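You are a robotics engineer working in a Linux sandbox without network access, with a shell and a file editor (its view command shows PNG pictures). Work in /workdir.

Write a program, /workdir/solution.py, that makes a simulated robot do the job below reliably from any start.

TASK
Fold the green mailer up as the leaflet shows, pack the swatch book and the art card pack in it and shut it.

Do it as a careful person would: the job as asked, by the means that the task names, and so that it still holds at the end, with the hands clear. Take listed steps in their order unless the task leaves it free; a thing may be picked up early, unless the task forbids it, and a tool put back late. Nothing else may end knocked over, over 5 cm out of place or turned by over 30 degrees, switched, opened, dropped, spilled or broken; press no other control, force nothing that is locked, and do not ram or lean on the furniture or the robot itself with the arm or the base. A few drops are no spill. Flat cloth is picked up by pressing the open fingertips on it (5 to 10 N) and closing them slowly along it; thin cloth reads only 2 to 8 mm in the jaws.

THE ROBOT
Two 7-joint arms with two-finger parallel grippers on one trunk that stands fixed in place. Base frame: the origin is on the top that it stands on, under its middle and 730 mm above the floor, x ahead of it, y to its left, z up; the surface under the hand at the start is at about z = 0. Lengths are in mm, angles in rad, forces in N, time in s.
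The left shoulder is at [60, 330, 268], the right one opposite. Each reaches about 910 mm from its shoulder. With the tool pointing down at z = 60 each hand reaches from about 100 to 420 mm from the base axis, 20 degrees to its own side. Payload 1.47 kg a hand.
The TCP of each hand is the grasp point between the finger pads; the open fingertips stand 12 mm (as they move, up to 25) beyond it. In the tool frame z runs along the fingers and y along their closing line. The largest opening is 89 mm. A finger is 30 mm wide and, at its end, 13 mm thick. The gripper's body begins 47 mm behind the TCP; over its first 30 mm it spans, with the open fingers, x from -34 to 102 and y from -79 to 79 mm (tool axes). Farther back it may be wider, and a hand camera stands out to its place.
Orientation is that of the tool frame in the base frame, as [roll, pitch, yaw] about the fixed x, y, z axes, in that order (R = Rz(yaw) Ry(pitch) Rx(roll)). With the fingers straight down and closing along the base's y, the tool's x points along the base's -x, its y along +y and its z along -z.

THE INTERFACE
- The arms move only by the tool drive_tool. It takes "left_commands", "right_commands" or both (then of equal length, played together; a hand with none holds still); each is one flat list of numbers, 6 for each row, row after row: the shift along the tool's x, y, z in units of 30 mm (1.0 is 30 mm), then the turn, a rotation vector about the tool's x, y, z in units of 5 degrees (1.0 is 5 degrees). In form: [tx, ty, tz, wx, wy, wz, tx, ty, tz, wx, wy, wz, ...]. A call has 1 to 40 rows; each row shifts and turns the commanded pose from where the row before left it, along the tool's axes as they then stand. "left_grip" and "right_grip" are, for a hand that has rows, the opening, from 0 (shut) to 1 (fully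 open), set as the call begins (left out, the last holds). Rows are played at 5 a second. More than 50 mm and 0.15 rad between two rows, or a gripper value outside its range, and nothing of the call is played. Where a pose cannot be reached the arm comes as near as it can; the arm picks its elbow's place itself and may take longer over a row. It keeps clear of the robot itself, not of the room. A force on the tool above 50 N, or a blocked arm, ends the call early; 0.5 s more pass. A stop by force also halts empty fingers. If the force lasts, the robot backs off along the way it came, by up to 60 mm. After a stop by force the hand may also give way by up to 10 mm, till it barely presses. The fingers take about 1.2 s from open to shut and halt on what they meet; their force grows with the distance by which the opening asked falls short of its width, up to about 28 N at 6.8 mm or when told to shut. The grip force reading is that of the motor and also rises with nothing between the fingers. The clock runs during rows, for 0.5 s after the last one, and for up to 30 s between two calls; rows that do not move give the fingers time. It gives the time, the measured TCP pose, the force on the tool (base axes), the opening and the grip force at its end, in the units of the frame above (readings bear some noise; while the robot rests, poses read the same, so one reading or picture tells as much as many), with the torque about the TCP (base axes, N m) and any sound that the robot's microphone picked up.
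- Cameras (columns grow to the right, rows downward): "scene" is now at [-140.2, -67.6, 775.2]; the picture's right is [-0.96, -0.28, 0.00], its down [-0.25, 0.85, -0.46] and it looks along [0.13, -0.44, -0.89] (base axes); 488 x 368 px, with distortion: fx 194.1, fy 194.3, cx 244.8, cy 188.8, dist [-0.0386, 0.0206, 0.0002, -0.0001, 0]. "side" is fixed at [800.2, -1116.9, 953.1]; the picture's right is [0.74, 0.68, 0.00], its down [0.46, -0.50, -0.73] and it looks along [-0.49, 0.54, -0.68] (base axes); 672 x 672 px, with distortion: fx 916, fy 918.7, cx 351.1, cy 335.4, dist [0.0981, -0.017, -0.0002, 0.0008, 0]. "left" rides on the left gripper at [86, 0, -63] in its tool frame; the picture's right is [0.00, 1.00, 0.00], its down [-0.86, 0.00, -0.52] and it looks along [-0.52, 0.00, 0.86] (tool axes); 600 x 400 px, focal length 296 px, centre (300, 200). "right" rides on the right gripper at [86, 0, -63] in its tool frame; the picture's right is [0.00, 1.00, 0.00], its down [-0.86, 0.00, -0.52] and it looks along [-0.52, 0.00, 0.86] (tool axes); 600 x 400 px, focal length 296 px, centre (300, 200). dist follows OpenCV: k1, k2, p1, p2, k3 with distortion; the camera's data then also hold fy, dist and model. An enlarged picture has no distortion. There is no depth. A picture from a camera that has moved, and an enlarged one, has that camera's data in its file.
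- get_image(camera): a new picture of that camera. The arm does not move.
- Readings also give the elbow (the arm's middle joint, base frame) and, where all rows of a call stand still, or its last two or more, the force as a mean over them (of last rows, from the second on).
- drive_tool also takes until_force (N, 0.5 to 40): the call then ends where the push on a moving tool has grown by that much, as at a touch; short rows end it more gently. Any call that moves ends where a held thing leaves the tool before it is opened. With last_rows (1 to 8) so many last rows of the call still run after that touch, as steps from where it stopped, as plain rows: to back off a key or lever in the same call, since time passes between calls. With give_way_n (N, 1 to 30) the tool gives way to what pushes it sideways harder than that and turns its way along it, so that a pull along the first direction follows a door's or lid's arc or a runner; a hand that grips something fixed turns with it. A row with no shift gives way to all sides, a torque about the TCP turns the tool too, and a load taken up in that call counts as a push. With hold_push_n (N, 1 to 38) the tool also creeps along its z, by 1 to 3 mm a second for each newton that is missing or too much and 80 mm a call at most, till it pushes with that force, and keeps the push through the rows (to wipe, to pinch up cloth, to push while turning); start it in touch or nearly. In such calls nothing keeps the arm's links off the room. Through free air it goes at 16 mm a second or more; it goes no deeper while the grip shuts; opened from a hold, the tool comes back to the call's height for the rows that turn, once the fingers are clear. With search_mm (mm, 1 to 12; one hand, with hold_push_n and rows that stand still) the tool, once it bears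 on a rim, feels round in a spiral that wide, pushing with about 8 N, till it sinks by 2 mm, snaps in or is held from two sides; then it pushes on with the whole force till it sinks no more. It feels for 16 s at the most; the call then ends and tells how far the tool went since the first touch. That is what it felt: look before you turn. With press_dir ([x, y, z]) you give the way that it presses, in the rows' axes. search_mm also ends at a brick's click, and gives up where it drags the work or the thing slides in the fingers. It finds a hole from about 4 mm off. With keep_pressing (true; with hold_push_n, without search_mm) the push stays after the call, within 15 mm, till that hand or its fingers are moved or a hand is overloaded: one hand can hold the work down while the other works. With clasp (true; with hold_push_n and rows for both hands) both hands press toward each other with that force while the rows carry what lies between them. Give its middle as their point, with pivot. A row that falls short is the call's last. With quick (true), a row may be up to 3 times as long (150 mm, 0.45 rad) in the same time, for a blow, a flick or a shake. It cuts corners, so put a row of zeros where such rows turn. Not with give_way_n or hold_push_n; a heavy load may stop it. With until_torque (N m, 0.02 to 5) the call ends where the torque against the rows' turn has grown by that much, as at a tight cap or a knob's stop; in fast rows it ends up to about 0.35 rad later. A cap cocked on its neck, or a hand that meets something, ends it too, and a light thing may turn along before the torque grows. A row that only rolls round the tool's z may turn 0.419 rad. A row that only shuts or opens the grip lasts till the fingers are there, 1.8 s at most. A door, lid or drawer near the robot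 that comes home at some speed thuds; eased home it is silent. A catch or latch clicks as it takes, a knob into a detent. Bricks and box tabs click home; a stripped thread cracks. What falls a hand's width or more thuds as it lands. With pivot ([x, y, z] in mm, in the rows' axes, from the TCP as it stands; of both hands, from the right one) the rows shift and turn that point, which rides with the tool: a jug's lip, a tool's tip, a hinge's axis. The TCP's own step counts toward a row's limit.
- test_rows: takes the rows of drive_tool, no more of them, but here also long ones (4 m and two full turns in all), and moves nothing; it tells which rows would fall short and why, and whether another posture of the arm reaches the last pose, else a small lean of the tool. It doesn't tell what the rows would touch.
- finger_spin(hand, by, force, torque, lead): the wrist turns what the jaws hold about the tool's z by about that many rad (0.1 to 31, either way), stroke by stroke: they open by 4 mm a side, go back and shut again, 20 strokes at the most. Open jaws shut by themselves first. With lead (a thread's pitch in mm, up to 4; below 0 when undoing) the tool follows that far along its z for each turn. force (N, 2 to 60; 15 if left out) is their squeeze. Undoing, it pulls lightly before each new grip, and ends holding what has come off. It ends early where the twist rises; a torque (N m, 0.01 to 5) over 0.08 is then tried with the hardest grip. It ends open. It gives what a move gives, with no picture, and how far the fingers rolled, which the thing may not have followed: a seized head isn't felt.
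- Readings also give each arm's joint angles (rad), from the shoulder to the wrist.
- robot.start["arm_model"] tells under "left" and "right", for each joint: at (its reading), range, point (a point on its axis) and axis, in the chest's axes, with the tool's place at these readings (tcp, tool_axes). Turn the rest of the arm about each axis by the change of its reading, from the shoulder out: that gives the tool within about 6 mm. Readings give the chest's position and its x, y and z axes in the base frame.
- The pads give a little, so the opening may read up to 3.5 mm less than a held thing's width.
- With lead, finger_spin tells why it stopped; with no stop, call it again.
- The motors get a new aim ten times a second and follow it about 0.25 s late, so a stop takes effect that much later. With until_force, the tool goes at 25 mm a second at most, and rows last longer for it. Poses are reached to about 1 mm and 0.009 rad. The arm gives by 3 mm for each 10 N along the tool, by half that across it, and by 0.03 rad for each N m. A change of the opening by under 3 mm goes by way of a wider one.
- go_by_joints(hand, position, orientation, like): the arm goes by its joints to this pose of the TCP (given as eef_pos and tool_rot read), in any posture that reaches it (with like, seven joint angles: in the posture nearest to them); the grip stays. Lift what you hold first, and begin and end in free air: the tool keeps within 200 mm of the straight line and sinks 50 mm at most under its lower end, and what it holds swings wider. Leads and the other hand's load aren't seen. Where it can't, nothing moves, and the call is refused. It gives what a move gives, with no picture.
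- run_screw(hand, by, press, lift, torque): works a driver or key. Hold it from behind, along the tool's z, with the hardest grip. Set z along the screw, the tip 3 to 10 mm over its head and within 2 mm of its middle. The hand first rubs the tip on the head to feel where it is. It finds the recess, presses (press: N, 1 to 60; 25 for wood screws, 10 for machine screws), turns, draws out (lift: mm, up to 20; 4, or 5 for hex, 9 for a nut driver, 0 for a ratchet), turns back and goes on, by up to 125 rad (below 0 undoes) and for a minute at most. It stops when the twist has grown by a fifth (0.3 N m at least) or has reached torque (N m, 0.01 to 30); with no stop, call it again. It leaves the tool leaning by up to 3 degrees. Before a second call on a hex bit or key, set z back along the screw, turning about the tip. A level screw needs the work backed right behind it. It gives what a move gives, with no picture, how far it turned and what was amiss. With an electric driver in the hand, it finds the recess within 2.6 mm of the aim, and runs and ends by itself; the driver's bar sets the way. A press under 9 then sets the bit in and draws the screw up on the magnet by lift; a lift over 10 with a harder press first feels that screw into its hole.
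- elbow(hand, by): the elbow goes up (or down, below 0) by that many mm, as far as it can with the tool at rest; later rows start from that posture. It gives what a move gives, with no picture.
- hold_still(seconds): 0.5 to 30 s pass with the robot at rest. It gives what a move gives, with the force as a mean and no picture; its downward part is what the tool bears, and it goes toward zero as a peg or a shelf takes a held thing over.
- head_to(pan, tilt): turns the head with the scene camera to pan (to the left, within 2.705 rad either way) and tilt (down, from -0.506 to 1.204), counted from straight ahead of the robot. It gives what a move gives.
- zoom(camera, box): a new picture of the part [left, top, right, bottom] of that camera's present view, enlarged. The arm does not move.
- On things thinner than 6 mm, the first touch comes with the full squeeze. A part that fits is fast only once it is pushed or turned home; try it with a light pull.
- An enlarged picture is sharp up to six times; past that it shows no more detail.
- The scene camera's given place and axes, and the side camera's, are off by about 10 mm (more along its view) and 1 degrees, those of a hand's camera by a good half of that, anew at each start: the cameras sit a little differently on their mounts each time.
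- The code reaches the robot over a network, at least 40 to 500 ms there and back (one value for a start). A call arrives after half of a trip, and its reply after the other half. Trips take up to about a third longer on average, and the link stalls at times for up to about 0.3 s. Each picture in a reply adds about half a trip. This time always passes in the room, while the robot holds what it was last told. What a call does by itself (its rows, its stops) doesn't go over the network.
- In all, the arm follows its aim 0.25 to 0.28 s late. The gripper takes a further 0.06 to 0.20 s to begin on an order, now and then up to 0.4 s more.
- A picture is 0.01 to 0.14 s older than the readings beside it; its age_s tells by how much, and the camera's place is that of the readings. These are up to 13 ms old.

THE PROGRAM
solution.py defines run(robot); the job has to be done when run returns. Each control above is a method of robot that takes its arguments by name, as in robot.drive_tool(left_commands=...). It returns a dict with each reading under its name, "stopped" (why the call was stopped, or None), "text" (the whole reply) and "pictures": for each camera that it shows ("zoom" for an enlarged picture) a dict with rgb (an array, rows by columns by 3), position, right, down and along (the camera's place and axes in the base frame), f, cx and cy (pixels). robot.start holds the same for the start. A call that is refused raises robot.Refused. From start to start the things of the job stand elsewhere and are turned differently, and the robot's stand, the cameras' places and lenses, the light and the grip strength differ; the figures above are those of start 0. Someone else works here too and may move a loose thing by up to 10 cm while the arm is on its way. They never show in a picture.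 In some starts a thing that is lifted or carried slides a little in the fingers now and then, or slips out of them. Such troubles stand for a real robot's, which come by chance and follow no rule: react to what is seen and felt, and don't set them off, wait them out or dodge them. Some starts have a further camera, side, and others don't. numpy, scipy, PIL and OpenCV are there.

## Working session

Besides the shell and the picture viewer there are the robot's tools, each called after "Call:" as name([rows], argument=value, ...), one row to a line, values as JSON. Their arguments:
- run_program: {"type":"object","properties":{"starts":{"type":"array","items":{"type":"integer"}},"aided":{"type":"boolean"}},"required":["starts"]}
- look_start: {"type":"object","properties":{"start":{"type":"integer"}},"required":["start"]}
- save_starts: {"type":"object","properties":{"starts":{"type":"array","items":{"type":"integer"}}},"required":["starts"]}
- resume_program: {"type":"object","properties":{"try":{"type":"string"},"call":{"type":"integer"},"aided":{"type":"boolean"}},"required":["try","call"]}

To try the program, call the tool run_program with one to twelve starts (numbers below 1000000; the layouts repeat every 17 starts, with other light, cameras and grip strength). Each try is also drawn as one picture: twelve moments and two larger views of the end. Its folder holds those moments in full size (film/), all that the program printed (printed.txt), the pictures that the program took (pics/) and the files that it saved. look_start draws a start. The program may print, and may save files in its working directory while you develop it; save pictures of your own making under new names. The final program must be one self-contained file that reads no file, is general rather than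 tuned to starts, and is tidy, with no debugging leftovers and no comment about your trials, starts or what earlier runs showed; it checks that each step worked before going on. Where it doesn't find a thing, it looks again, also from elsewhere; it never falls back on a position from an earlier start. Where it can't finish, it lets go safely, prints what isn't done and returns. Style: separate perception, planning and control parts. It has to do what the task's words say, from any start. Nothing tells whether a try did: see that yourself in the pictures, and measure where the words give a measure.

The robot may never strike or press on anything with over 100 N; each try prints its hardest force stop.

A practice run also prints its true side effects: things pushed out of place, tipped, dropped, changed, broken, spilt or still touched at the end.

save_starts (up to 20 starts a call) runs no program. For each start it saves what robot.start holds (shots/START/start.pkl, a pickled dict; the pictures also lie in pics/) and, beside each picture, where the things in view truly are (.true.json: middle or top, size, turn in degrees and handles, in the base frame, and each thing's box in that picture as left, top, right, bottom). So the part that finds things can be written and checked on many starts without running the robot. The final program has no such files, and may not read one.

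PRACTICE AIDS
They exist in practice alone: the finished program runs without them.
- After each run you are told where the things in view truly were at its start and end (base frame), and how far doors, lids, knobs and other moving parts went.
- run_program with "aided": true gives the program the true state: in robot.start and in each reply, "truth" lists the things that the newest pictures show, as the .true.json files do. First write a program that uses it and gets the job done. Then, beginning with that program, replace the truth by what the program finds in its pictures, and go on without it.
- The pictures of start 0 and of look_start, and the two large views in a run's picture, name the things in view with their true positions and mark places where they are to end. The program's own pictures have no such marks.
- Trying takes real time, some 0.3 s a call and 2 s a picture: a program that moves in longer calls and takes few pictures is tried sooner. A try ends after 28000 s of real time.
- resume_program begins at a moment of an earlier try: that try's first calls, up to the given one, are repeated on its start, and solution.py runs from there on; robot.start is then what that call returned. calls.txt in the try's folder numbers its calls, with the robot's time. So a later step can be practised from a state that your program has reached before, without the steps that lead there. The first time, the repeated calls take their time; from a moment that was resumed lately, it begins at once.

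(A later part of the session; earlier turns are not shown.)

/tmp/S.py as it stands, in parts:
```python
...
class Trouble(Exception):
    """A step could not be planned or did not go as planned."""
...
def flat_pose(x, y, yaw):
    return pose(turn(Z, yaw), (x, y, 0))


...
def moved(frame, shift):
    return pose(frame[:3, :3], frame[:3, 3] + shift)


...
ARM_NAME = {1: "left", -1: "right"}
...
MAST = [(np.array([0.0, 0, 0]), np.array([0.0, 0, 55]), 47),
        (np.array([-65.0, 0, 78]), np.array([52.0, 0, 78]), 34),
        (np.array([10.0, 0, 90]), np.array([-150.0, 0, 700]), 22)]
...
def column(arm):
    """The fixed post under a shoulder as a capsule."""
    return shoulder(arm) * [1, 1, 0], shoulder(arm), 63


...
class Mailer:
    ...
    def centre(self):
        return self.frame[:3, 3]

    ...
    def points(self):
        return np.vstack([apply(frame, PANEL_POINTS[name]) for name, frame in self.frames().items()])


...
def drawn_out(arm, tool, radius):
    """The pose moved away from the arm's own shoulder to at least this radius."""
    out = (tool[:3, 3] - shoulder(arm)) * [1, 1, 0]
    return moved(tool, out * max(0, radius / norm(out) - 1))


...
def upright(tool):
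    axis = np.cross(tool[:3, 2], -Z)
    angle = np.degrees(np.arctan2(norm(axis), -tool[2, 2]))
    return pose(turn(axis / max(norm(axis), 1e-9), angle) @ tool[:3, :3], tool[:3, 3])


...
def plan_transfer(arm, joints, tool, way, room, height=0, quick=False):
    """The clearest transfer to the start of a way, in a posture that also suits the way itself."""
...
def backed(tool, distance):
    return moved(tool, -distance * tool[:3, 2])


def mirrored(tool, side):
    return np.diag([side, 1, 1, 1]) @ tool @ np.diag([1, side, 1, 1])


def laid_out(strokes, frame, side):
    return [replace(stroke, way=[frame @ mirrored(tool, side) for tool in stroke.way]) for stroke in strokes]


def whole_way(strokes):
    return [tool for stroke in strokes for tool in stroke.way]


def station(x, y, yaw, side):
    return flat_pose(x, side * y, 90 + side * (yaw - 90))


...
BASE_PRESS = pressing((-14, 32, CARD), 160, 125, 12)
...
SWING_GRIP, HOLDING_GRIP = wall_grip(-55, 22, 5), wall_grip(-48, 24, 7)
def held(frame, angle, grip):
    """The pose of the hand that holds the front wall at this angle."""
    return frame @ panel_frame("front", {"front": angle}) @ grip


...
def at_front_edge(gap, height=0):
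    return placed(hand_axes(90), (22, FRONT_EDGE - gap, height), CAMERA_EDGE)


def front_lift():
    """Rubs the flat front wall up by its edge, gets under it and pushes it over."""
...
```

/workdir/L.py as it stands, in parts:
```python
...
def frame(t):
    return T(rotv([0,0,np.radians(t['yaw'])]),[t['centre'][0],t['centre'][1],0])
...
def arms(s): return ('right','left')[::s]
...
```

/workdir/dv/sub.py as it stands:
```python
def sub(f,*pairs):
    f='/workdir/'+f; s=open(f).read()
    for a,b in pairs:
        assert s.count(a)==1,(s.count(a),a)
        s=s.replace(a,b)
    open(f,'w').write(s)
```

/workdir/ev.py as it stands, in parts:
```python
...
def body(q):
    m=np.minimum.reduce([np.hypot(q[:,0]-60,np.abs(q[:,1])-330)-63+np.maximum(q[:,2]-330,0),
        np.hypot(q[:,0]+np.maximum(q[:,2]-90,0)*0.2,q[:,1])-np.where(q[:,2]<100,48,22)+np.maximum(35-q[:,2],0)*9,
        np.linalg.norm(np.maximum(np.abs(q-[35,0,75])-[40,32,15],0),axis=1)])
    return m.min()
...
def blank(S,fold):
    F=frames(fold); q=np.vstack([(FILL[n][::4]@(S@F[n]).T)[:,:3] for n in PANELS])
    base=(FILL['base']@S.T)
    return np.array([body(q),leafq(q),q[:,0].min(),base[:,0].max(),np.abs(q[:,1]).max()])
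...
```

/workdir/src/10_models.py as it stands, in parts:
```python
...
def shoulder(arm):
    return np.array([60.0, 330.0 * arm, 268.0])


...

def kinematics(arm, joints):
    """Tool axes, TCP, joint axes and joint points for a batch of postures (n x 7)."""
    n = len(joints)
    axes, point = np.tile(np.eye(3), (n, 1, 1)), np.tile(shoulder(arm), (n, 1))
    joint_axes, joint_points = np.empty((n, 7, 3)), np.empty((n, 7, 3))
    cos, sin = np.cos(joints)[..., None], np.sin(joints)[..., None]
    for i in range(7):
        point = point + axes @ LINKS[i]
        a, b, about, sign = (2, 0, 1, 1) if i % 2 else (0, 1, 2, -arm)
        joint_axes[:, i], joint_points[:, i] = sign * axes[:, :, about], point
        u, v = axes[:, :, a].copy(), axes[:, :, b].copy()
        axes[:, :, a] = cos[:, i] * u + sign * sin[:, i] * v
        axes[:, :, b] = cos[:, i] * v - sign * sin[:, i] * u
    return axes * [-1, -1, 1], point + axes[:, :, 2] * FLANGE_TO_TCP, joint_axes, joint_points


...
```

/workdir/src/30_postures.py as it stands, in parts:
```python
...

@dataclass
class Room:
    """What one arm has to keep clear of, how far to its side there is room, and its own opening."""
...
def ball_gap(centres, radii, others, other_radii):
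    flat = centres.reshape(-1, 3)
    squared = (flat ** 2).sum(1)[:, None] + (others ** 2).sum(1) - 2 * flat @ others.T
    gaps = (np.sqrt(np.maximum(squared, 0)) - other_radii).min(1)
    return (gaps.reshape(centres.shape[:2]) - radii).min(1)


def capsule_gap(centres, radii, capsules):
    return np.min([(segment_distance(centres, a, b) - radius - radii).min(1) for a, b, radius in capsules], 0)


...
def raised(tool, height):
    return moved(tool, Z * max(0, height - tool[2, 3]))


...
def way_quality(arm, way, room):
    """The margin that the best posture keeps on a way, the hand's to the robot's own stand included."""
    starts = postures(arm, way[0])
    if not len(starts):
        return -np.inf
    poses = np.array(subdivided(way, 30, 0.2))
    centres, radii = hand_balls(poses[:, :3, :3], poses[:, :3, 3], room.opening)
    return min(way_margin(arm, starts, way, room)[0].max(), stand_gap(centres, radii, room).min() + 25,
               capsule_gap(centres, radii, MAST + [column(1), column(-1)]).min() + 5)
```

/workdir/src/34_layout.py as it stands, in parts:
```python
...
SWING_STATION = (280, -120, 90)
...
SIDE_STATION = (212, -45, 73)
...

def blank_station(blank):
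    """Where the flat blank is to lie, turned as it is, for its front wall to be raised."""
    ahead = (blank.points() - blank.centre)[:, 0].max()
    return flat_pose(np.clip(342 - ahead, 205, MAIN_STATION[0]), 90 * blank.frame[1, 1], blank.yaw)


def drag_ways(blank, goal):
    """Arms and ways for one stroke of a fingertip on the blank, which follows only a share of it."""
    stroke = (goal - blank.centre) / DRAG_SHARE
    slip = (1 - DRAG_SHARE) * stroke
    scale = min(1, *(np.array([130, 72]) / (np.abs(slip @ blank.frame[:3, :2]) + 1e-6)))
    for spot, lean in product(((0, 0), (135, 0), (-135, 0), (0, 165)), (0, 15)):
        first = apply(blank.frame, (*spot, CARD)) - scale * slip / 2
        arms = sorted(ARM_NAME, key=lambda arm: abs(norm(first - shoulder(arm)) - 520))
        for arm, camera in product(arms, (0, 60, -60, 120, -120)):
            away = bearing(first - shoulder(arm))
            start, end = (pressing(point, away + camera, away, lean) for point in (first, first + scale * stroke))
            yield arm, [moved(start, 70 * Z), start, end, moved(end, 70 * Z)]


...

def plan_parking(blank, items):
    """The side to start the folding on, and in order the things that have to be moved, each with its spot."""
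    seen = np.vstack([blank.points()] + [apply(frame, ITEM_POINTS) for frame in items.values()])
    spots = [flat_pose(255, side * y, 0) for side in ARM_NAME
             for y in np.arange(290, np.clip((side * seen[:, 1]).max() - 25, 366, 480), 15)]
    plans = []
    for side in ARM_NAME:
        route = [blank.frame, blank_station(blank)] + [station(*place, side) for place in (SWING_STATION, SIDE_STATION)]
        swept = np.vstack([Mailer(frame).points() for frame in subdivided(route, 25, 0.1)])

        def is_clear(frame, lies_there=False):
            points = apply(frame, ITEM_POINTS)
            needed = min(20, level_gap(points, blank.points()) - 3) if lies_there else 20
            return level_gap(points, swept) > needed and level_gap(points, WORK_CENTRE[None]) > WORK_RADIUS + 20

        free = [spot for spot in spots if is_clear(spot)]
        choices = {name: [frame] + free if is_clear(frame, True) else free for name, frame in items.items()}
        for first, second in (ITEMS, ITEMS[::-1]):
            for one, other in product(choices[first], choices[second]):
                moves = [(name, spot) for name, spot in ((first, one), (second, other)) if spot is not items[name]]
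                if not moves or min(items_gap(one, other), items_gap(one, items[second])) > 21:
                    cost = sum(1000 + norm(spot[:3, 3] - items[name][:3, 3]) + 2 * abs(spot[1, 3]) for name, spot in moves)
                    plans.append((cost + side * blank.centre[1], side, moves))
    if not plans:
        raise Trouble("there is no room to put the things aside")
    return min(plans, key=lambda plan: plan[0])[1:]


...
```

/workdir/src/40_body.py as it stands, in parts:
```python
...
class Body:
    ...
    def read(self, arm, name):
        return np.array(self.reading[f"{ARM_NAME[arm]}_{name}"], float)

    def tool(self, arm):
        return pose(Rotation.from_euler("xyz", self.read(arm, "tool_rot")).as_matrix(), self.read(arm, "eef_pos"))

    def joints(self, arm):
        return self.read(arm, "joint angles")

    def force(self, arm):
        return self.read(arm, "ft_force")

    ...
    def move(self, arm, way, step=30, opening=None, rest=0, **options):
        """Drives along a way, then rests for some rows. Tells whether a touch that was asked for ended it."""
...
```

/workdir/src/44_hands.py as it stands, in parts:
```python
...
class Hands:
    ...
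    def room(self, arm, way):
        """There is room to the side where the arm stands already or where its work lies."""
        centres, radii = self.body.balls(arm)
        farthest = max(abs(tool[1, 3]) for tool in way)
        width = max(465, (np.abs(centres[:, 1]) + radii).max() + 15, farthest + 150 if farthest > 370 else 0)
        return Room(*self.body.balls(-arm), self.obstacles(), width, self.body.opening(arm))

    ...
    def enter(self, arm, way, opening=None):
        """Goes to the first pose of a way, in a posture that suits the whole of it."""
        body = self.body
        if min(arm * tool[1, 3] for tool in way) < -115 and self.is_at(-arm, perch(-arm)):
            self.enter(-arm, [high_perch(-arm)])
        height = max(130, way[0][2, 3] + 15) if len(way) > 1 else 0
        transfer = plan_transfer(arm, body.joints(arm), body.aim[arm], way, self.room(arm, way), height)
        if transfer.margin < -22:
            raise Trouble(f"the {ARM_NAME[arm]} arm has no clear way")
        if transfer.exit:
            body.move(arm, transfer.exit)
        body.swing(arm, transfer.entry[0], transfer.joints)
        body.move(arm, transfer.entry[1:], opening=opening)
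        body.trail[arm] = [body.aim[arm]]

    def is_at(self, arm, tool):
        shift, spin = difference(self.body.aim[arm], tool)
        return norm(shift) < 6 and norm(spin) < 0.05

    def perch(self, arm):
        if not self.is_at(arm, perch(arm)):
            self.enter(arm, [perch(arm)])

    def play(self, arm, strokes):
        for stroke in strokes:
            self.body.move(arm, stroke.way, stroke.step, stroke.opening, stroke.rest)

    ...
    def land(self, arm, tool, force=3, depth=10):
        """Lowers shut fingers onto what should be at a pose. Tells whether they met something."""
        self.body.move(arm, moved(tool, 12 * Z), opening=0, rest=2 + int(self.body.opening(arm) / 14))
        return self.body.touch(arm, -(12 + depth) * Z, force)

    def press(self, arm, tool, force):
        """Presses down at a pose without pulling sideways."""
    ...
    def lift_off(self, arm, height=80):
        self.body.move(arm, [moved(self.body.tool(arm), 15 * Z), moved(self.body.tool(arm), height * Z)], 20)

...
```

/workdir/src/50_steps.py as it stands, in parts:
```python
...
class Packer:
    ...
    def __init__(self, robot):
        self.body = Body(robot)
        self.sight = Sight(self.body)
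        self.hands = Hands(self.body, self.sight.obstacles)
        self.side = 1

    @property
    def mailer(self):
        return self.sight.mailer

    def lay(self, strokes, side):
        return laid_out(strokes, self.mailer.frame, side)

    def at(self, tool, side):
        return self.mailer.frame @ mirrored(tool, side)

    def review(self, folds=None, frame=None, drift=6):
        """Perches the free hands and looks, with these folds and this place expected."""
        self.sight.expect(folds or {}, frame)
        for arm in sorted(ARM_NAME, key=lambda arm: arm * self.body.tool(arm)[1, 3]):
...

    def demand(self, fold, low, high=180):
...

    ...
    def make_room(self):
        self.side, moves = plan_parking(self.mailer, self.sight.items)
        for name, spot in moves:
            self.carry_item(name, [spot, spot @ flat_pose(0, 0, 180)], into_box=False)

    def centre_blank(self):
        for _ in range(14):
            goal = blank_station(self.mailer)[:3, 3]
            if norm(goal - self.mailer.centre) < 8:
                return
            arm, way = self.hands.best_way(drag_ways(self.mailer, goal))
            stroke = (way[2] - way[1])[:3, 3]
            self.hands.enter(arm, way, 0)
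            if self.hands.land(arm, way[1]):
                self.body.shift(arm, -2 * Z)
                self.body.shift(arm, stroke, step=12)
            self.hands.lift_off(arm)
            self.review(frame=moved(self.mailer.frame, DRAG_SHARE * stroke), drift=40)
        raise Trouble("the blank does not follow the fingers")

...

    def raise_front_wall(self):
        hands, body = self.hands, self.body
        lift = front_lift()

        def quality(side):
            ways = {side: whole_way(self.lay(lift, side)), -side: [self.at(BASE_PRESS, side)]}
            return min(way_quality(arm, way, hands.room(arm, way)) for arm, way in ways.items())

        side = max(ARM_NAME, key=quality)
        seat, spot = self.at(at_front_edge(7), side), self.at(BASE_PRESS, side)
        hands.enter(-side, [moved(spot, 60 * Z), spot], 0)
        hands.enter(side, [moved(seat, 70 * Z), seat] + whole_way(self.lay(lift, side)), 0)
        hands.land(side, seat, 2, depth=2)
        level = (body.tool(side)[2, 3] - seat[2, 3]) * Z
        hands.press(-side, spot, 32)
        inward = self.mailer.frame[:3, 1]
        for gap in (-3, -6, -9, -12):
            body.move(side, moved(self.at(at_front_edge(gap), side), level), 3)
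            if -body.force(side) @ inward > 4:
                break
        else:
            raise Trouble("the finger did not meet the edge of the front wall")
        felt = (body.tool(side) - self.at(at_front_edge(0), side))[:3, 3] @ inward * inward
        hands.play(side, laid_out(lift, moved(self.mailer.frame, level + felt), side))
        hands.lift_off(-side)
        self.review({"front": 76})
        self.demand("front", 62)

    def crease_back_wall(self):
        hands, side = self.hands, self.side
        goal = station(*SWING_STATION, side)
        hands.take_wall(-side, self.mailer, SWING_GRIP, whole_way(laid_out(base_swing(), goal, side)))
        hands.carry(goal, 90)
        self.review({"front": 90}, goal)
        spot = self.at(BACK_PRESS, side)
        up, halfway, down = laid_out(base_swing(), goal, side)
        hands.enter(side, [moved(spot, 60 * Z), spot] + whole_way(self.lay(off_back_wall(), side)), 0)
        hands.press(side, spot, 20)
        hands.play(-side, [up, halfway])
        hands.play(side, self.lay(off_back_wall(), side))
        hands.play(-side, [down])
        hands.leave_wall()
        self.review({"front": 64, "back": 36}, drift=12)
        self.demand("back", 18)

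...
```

```bash
cd /workdir && python3 - <<'EOF'
import sys; sys.path.insert(0,'dv')
from sub import sub
s=open('src/34_layout.py').read()
a=s.index('def blank_station'); b=s.index('def drag_ways')
s=s[:a]+'''def front_lift_quality(frame, side):
    lift = [moved(at_front_edge(7), 70 * Z)] + whole_way(front_lift())
    spot = frame @ mirrored(BASE_PRESS, side)
    return min(way_quality(side, [frame @ mirrored(tool, side) for tool in lift], BARE_ROOM),
               way_quality(-side, [moved(spot, 110 * Z), spot], BARE_ROOM))


def blank_station(blank):
    """Where the flat blank is to lie, turned as it is, for its front wall to be raised."""
    ahead = (blank.points() - blank.centre)[:, 0].max()
    frames = {y: flat_pose(np.clip(375 - ahead, 205, 226), y, blank.yaw) for y in (0, 30, -30, 60, -60)}
    return frames[max(frames, key=lambda y: max(front_lift_quality(frames[y], side) for side in ARM_NAME)
                      - 0.12 * abs(y) + 0.02 * np.sign(blank.centre[1]) * y)]


'''+s[b:]
open('src/34_layout.py','w').write(s)
sub('src/34_layout.py',("def plan_parking(blank, items):","def plan_parking(blank, goal, items):"),
("""        route = [blank.frame, blank_station(blank)] + [station(*place, side) for place in (SWING_STATION, SIDE_STATION)]
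""","""        route = [blank.frame, goal] + [station(*place, side) for place in (SWING_STATION, SIDE_STATION)]
        carry = [held(frame, 88, mirrored(SWING_GRIP, side)) for frame in route[1:3]]
        awkward = max(0, 20 - way_quality(-side, [backed(carry[0], 85)] + carry, BARE_ROOM))
"""),("plans.append((cost + side * blank.centre[1], side, moves))","plans.append((cost + side * blank.centre[1] + 60 * min(awkward, 100), side, moves))"))
sub('src/30_postures.py',("""@dataclass
class Transfer:""","""BARE_ROOM = Room(np.array([-900 * Z]), np.ones(1), np.array([-900 * Z]), 465, 0)


@dataclass
class Transfer:"""),("""               capsule_gap(centres, radii, MAST + [column(1), column(-1)]).min() + 5)""","""               capsule_gap(centres, radii, MAST + [column(1), column(-1)]).min() + 5,
               ball_gap(centres, radii, room.other_centres, room.other_radii).min() + 5)"""))
sub('src/50_steps.py',("        self.side = 1\n","        self.side, self.blank_goal = 1, None\n"),
("        self.side, moves = plan_parking(self.mailer, self.sight.items)","        self.blank_goal = blank_station(self.mailer)\n        self.side, moves = plan_parking(self.mailer, self.blank_goal, self.sight.items)"),
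("""        for _ in range(14):
            goal = blank_station(self.mailer)[:3, 3]
""","""        goal = self.blank_goal[:3, 3]
        for _ in range(14):
"""),
("""        lift = front_lift()

        def quality(side):
            ways = {side: whole_way(self.lay(lift, side)), -side: [self.at(BASE_PRESS, side)]}
            return min(way_quality(arm, way, hands.room(arm, way)) for arm, way in ways.items())

        side = max(ARM_NAME, key=quality)
""","""        lift = front_lift()
        side = max(ARM_NAME, key=partial(front_lift_quality, self.mailer.frame))
"""))
EOF
export OMP_NUM_THREADS=1 OPENBLAS_NUM_THREADS=1; STOP=crease LIM=-9 python3 dv/dry.py | cut -c1-200 | grep -v "calls\|t wide=[^ ]* *$"
```

```text
 0 raise the front wall     plan=-11 leaf=-11r[365,14,30] arm=-13l[261,51,188]quad[ 0.7 -0.5 0.3 2.6 -0.  0.9 -1.7] wide=-26r[339,-23,177] 
 3 crease the back wall     plan=-12 
 4 raise the front wall     plan=-65 TROUBLE the right arm has no clear way
 5 put the things aside     wide=-11l[346,359,150] 
 6 put the things aside     wide=-61r[333,-428,156] 
 6 raise the front wall     leaf=-10r[364,-47,28] 
 7 raise the front wall     plan=-11 arm=-20l[228,28,238]quad[ 0.9 -0.5 0.2 2.5 -0.1 1.1 -2.1] wide=-9l[228,28,238] 
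 8 raise the front wall     leaf=-10r[364,-45,28] 
 9 put the things aside     plan=-12 other=-21r[255,290,165] 
 9 crease the back wall     plan=-11 
10 crease the back wall     plan=-13 
12 put the things aside     leaf=-21l[344,273,69] 
12 crease the back wall     plan=-12 
13 bring the blank before t other=-10l[165,-194,97] 
13 crease the back wall     plan=-12 
15 crease the back wall     plan=-12 
```

```bash
cd /workdir && python3 - <<'EOF'
import sys; sys.path.insert(0,'dv')
from sub import sub
sub('src/44_hands.py',("""        self.body.move(arm, [moved(self.body.tool(arm), 15 * Z), moved(self.body.tool(arm), height * Z)], 20)""",
"""        tool = self.body.tool(arm)
        self.body.move(arm, [moved(tool, 15 * Z), upright(moved(tool, height * Z))], 20)"""))
EOF
export OMP_NUM_THREADS=1 OPENBLAS_NUM_THREADS=1; EX=-10 STOP=raise LIM=-9 python3 dv/dry.py 4 9 0 7| cut -c1-200 | grep -v "calls\|t wide=[^ ]* *$"
```

```text
9 put the things aside -1 -12
  from [ 38. 115. 141.] to [255. 290. 141.] [ 0.  0. -1.] x [-1.  0.  0.]
  own 22 {'ez': (27, 6), 'other': (22, 6)} 7 hand {'mast': 22, 'other': -20} swing -64
  own 22 {'ez': (27, 7), 'other': (22, 7)} 8 hand {'mast': 22, 'other': -20} swing -64
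  own 22 {'ez': (27, 7), 'other': (22, 7)} 8 hand {'mast': 22, 'other': -20} swing -64
4 raise the front wall -1 -65
  from [ 359. -188.  381.] to [193. 108.  94.] [ 0.  0. -1.] x [ 0.2 -1.   0. ]
  own -60 {'lim': (-26, 4), 'other': (-60, 33)} 34 hand {} swing -58
  own -60 {'lim': (-26, 5), 'other': (-60, 34)} 35 hand {} swing -58
  own -60 {'lim': (-26, 5), 'other': (-60, 34)} 35 hand {} swing -58
 4 raise the front wall     plan=-65 TROUBLE the right arm has no clear way
 9 put the things aside     plan=-12 other=-21r[255,290,165] 
 0 raise the front wall     leaf=-11r[365,14,30] arm=-14l[242,57,249]quad[ 0.6 -0.5 0.3 2.4 0.2 1.2 -1.9] wide=-26r[339,-23,177] 
 7 raise the front wall     arm=-11l[242,55,249]quad[ 0.6 -0.5 0.3 2.4 0.2 1.2 -1.9] 
```

```bash
cd /workdir && python3 - <<'EOF'
import sys; sys.path.insert(0,'dv')
from sub import sub
s=open('src/34_layout.py').read()
a=s.index('def front_lift_quality'); b=s.index('def drag_ways')
s=s[:a]+'''def plan_front_lift(frame):
    """The margin, side and lifting arm of the roomiest way to raise the front wall with uncrossed arms."""
    options = []
    for side, arm in product(ARM_NAME, repeat=2):
        lift = [frame @ mirrored(tool, side) for tool in [moved(at_front_edge(7), 70 * Z)] + whole_way(front_lift())]
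        spot = frame @ mirrored(BASE_PRESS, side)
        if arm * (np.mean(lift, 0) - spot)[1, 3] > -10:
            options.append((min(way_quality(arm, lift, BARE_ROOM),
                                way_quality(-arm, [moved(spot, 110 * Z), spot], BARE_ROOM)), side, arm))
    return max(options)


def blank_station(blank):
    """Where the flat blank is to lie, turned as it is, for its front wall to be raised."""
    ahead = (blank.points() - blank.centre)[:, 0].max()
    frames = {y: flat_pose(np.clip(375 - ahead, 205, 226), y, blank.yaw) for y in (0, 30, -30, 60, -60)}
    return frames[max(frames, key=lambda y: plan_front_lift(frames[y])[0] - 0.1 * abs(y)
                      + 0.02 * np.sign(blank.centre[1]) * y)]


'''+s[b:]
open('src/34_layout.py','w').write(s)
sub('src/30_postures.py',("""               capsule_gap(centres, radii, MAST + [column(1), column(-1)]).min() + 5,""","""               capsule_gap(centres, radii, MAST + [column(1), column(-1), shoulder_sweep(-arm)]).min() + 5,"""))
sub('src/10_models.py',('''def kinematics(''','''def shoulder_sweep(arm):
    """The space that a shoulder may take up as it turns, as a capsule."""
    return shoulder(arm), shoulder(arm) + 60 * Z, 115


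def kinematics('''))
s=open('src/50_steps.py').read()
a=s.index('    def raise_front_wall'); b=s.index('    def crease_back_wall')
s=s[:a]+'''    def raise_front_wall(self):
        hands, body = self.hands, self.body
        _, side, arm = plan_front_lift(self.mailer.frame)
        seat, spot = self.at(at_front_edge(7), side), self.at(BASE_PRESS, side)
        hands.enter(-arm, [moved(spot, 60 * Z), spot], 0)
        hands.enter(arm, [moved(seat, 70 * Z), seat] + whole_way(self.lay(front_lift(), side)), 0)
        hands.land(arm, seat, 2, depth=2)
        level = (body.tool(arm)[2, 3] - seat[2, 3]) * Z
        hands.press(-arm, spot, 32)
        inward = self.mailer.frame[:3, 1]
        for gap in (-3, -6, -9, -12):
            body.move(arm, moved(self.at(at_front_edge(gap), side), level), 3)
            if -body.force(arm) @ inward > 4:
                break
        else:
            raise Trouble("the finger did not meet the edge of the front wall")
        felt = (body.tool(arm) - self.at(at_front_edge(0), side))[:3, 3] @ inward * inward
        hands.play(arm, laid_out(front_lift(), moved(self.mailer.frame, level + felt), side))
        hands.lift_off(-arm)
        self.review({"front": 76})
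        self.demand("front", 62)

'''+s[b:]
open('src/50_steps.py','w').write(s)
EOF
export OMP_NUM_THREADS=1 OPENBLAS_NUM_THREADS=1; STOP=crease LIM=-9 python3 dv/dry.py 4 9 0 7 5 11 16 14| cut -c1-200 | grep -v "calls\|t wide=[^ ]* *$";  LIM=0 python3 dv/dry.py 6 15| cut -c1-200
```

```text
 4 raise the front wall     plan=-23 TROUBLE the left arm has no clear way
 9 crease the back wall     plan=-11 
 0 raise the front wall     leaf=-11l[365,14,30] arm=-24l[285,-47,49]other[ 0.2 0.5 0.9 2.1 -0.5 1. -1.3] 
 7 raise the front wall     arm=-14l[288,-42,49]other[ 0.2 0.5 0.9 2.1 -0.5 1. -1.3] 
 5 put the things aside     wide=-11l[346,359,150] 
 5 raise the front wall     plan=-31 arm=-11l[278,-4,49]other[ 0.3 0.3 0.7 2.3 -0.3 0.8 -1.3] TROUBLE the right arm has no clear way
 6 put the things aside     wide=-61r[333,-428,156] 
 6 raise the front wall     plan=-6 leaf=-10r[364,-47,28] arm=-33l[190,-10,97]lim[ 0.9 -0.1 0.3 2.6 0.1 0.7 -3.2] 
 6 crease the back wall     leaf=-1r[338,-177,48] mast=-8l[187,-18,69] wide=-3l[269,59,221] 
 6 stand the long walls up  leaf=-6l[385,-145,64] other=-3l[91,-130,175] 
 6 fold the left ears in    leaf=-4l[350,10,45] 
 6 fold the right ears in   leaf=-1r[348,-13,47] 
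 6 roll the right side in   wide=-3l[248,117,55] 
 6 pack the swatch book     wide=-51r[364,-431,156] 
 6 side 1 calls 321
15 bring the blank before t arm=-38l[232,274,103]ex[-0.3 -1.3 0.8 3.1 0.8 1.3 0.5] wide=-147l[233,508,39] 
15 raise the front wall     leaf=-3r[355,-112,28] 
15 crease the back wall     plan=-12 leaf=-1l[338,177,48] arm=-5r[187,58,130]other[-0.1 -0.7 1.4 2.4 0.7 0.9 -2.3] mast=-8r[187,18,69] 
15 stand the long walls up  leaf=-6r[385,145,64] other=-3r[91,130,175] 
15 fold the right ears in   leaf=-4r[350,-10,45] 
15 fold the left ears in    leaf=-1l[348,13,47] 
15 roll the left side in    wide=-3r[248,-117,55] 
15 pack the swatch book     wide=-292l[35,676,236] plan=-23 TROUBLE the left arm has no clear way
15 side -1 calls 246
```

```bash
cd /workdir && python3 - <<'EOF'
import sys; sys.path.insert(0,'dv')
from sub import sub
sub('src/34_layout.py',("        if arm * (np.mean(lift, 0) - spot)[1, 3] > -10:","        if arm * side * frame[1, 0] > 0.5 or arm * (np.mean(lift, 0) - spot)[1, 3] > 70:"))
sub('src/44_hands.py',("upright(moved(tool, height * Z))], 20)","drawn_out(arm, upright(moved(tool, height * Z)), 290)], 20)"),
("""        transfer = plan_transfer(arm, body.joints(arm), body.aim[arm], way, self.room(arm, way), height)
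""","""        transfer = plan_transfer(arm, body.joints(arm), body.aim[arm], way, self.room(arm, way), height)
        if transfer.margin < 0 and len(way) > 1 and not self.is_at(arm, perch(arm)):
            self.perch(arm)
            transfer = plan_transfer(arm, body.joints(arm), body.aim[arm], way, self.room(arm, way), height)
"""))
EOF
export OMP_NUM_THREADS=1 OPENBLAS_NUM_THREADS=1; EX=-13 STOP=crease LIM=-9 python3 dv/dry.py 4 0 7 5 6 11| cut -c1-200 | grep -v "calls\|t wide=[^ ]* *$";  LIM=-7 python3 dv/dry.py 10 15| cut -c1-200
```

```text
4 raise the front wall 1 -23
  from [359. 188. 381.] to [151.  68.  94.] [ 0.  0. -1.] x [ 0.2 -1.   0. ]
  own -20 {'quad': (-11, 0), 'ex': (21, 0), 'mast': (-20, 24)} 34 hand {} swing 6
  own -18 {'quad': (-14, 2), 'ex': (26, 2), 'mast': (-18, 26)} 36 hand {'other': -3} swing -23
  own -18 {'quad': (-14, 2), 'ex': (26, 2), 'mast': (-18, 26)} 36 hand {'other': -3} swing -23
 4 raise the front wall     plan=-23 TROUBLE the left arm has no clear way
 0 raise the front wall     leaf=-11r[365,14,30] arm=-14l[242,57,249]quad[ 0.6 -0.5 0.3 2.4 0.2 1.2 -1.9] wide=-26r[339,-23,177] 
 7 raise the front wall     arm=-11l[242,55,249]quad[ 0.6 -0.5 0.3 2.4 0.2 1.2 -1.9] 
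 5 put the things aside     wide=-11l[346,359,150] 
 6 put the things aside     wide=-61r[333,-428,156] 
 6 raise the front wall     leaf=-10r[364,-47,28] arm=-33l[190,-10,97]lim[ 0.9 -0.1 0.3 2.6 0.1 0.7 -3.2] 
10 bring the blank before t wide=-145r[259,-511,97] 
10 crease the back wall     plan=-13 mast=-8l[187,-18,69] 
10 pack the swatch book     wide=-322r[118,-683,156] 
10 side 1 calls 345
15 bring the blank before t wide=-147l[233,508,39] 
15 crease the back wall     plan=-12 mast=-8r[187,18,69] 
15 pack the swatch book     wide=-292l[35,676,236] plan=-23 
15 side -1 calls 354
```

```bash
cd /workdir; ls; ls src dv; wc -l src/*.py
```

```text
L.py
dev.py
dv
ev.py
exp.py
lib0.py
lib1.py
lib2.py
lib3.py
lib4.py
lib5.py
lib6.py
mk
model.py
mont.py
pics
pr
runs
s1.py
seq.py
shots
solution.py
src
start0
sw.py
t1.py
t2.py
t3.py
t4.py
t5.py
t6.py
t7.py
t8.py
tab.py
v
dv:
dry.py
job_survey.py
sub.py
tools.py

src:
00_geometry.py
10_models.py
20_views.py
22_mailer_sight.py
30_postures.py
32_ways.py
34_layout.py
40_body.py
42_sight.py
44_hands.py
50_steps.py
  113 src/00_geometry.py
  213 src/10_models.py
   91 src/20_views.py
  143 src/22_mailer_sight.py
  219 src/30_postures.py
  267 src/32_ways.py
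  149 src/34_layout.py
  144 src/40_body.py
   22 src/42_sight.py
  129 src/44_hands.py
  273 src/50_steps.py
 1763 total
```

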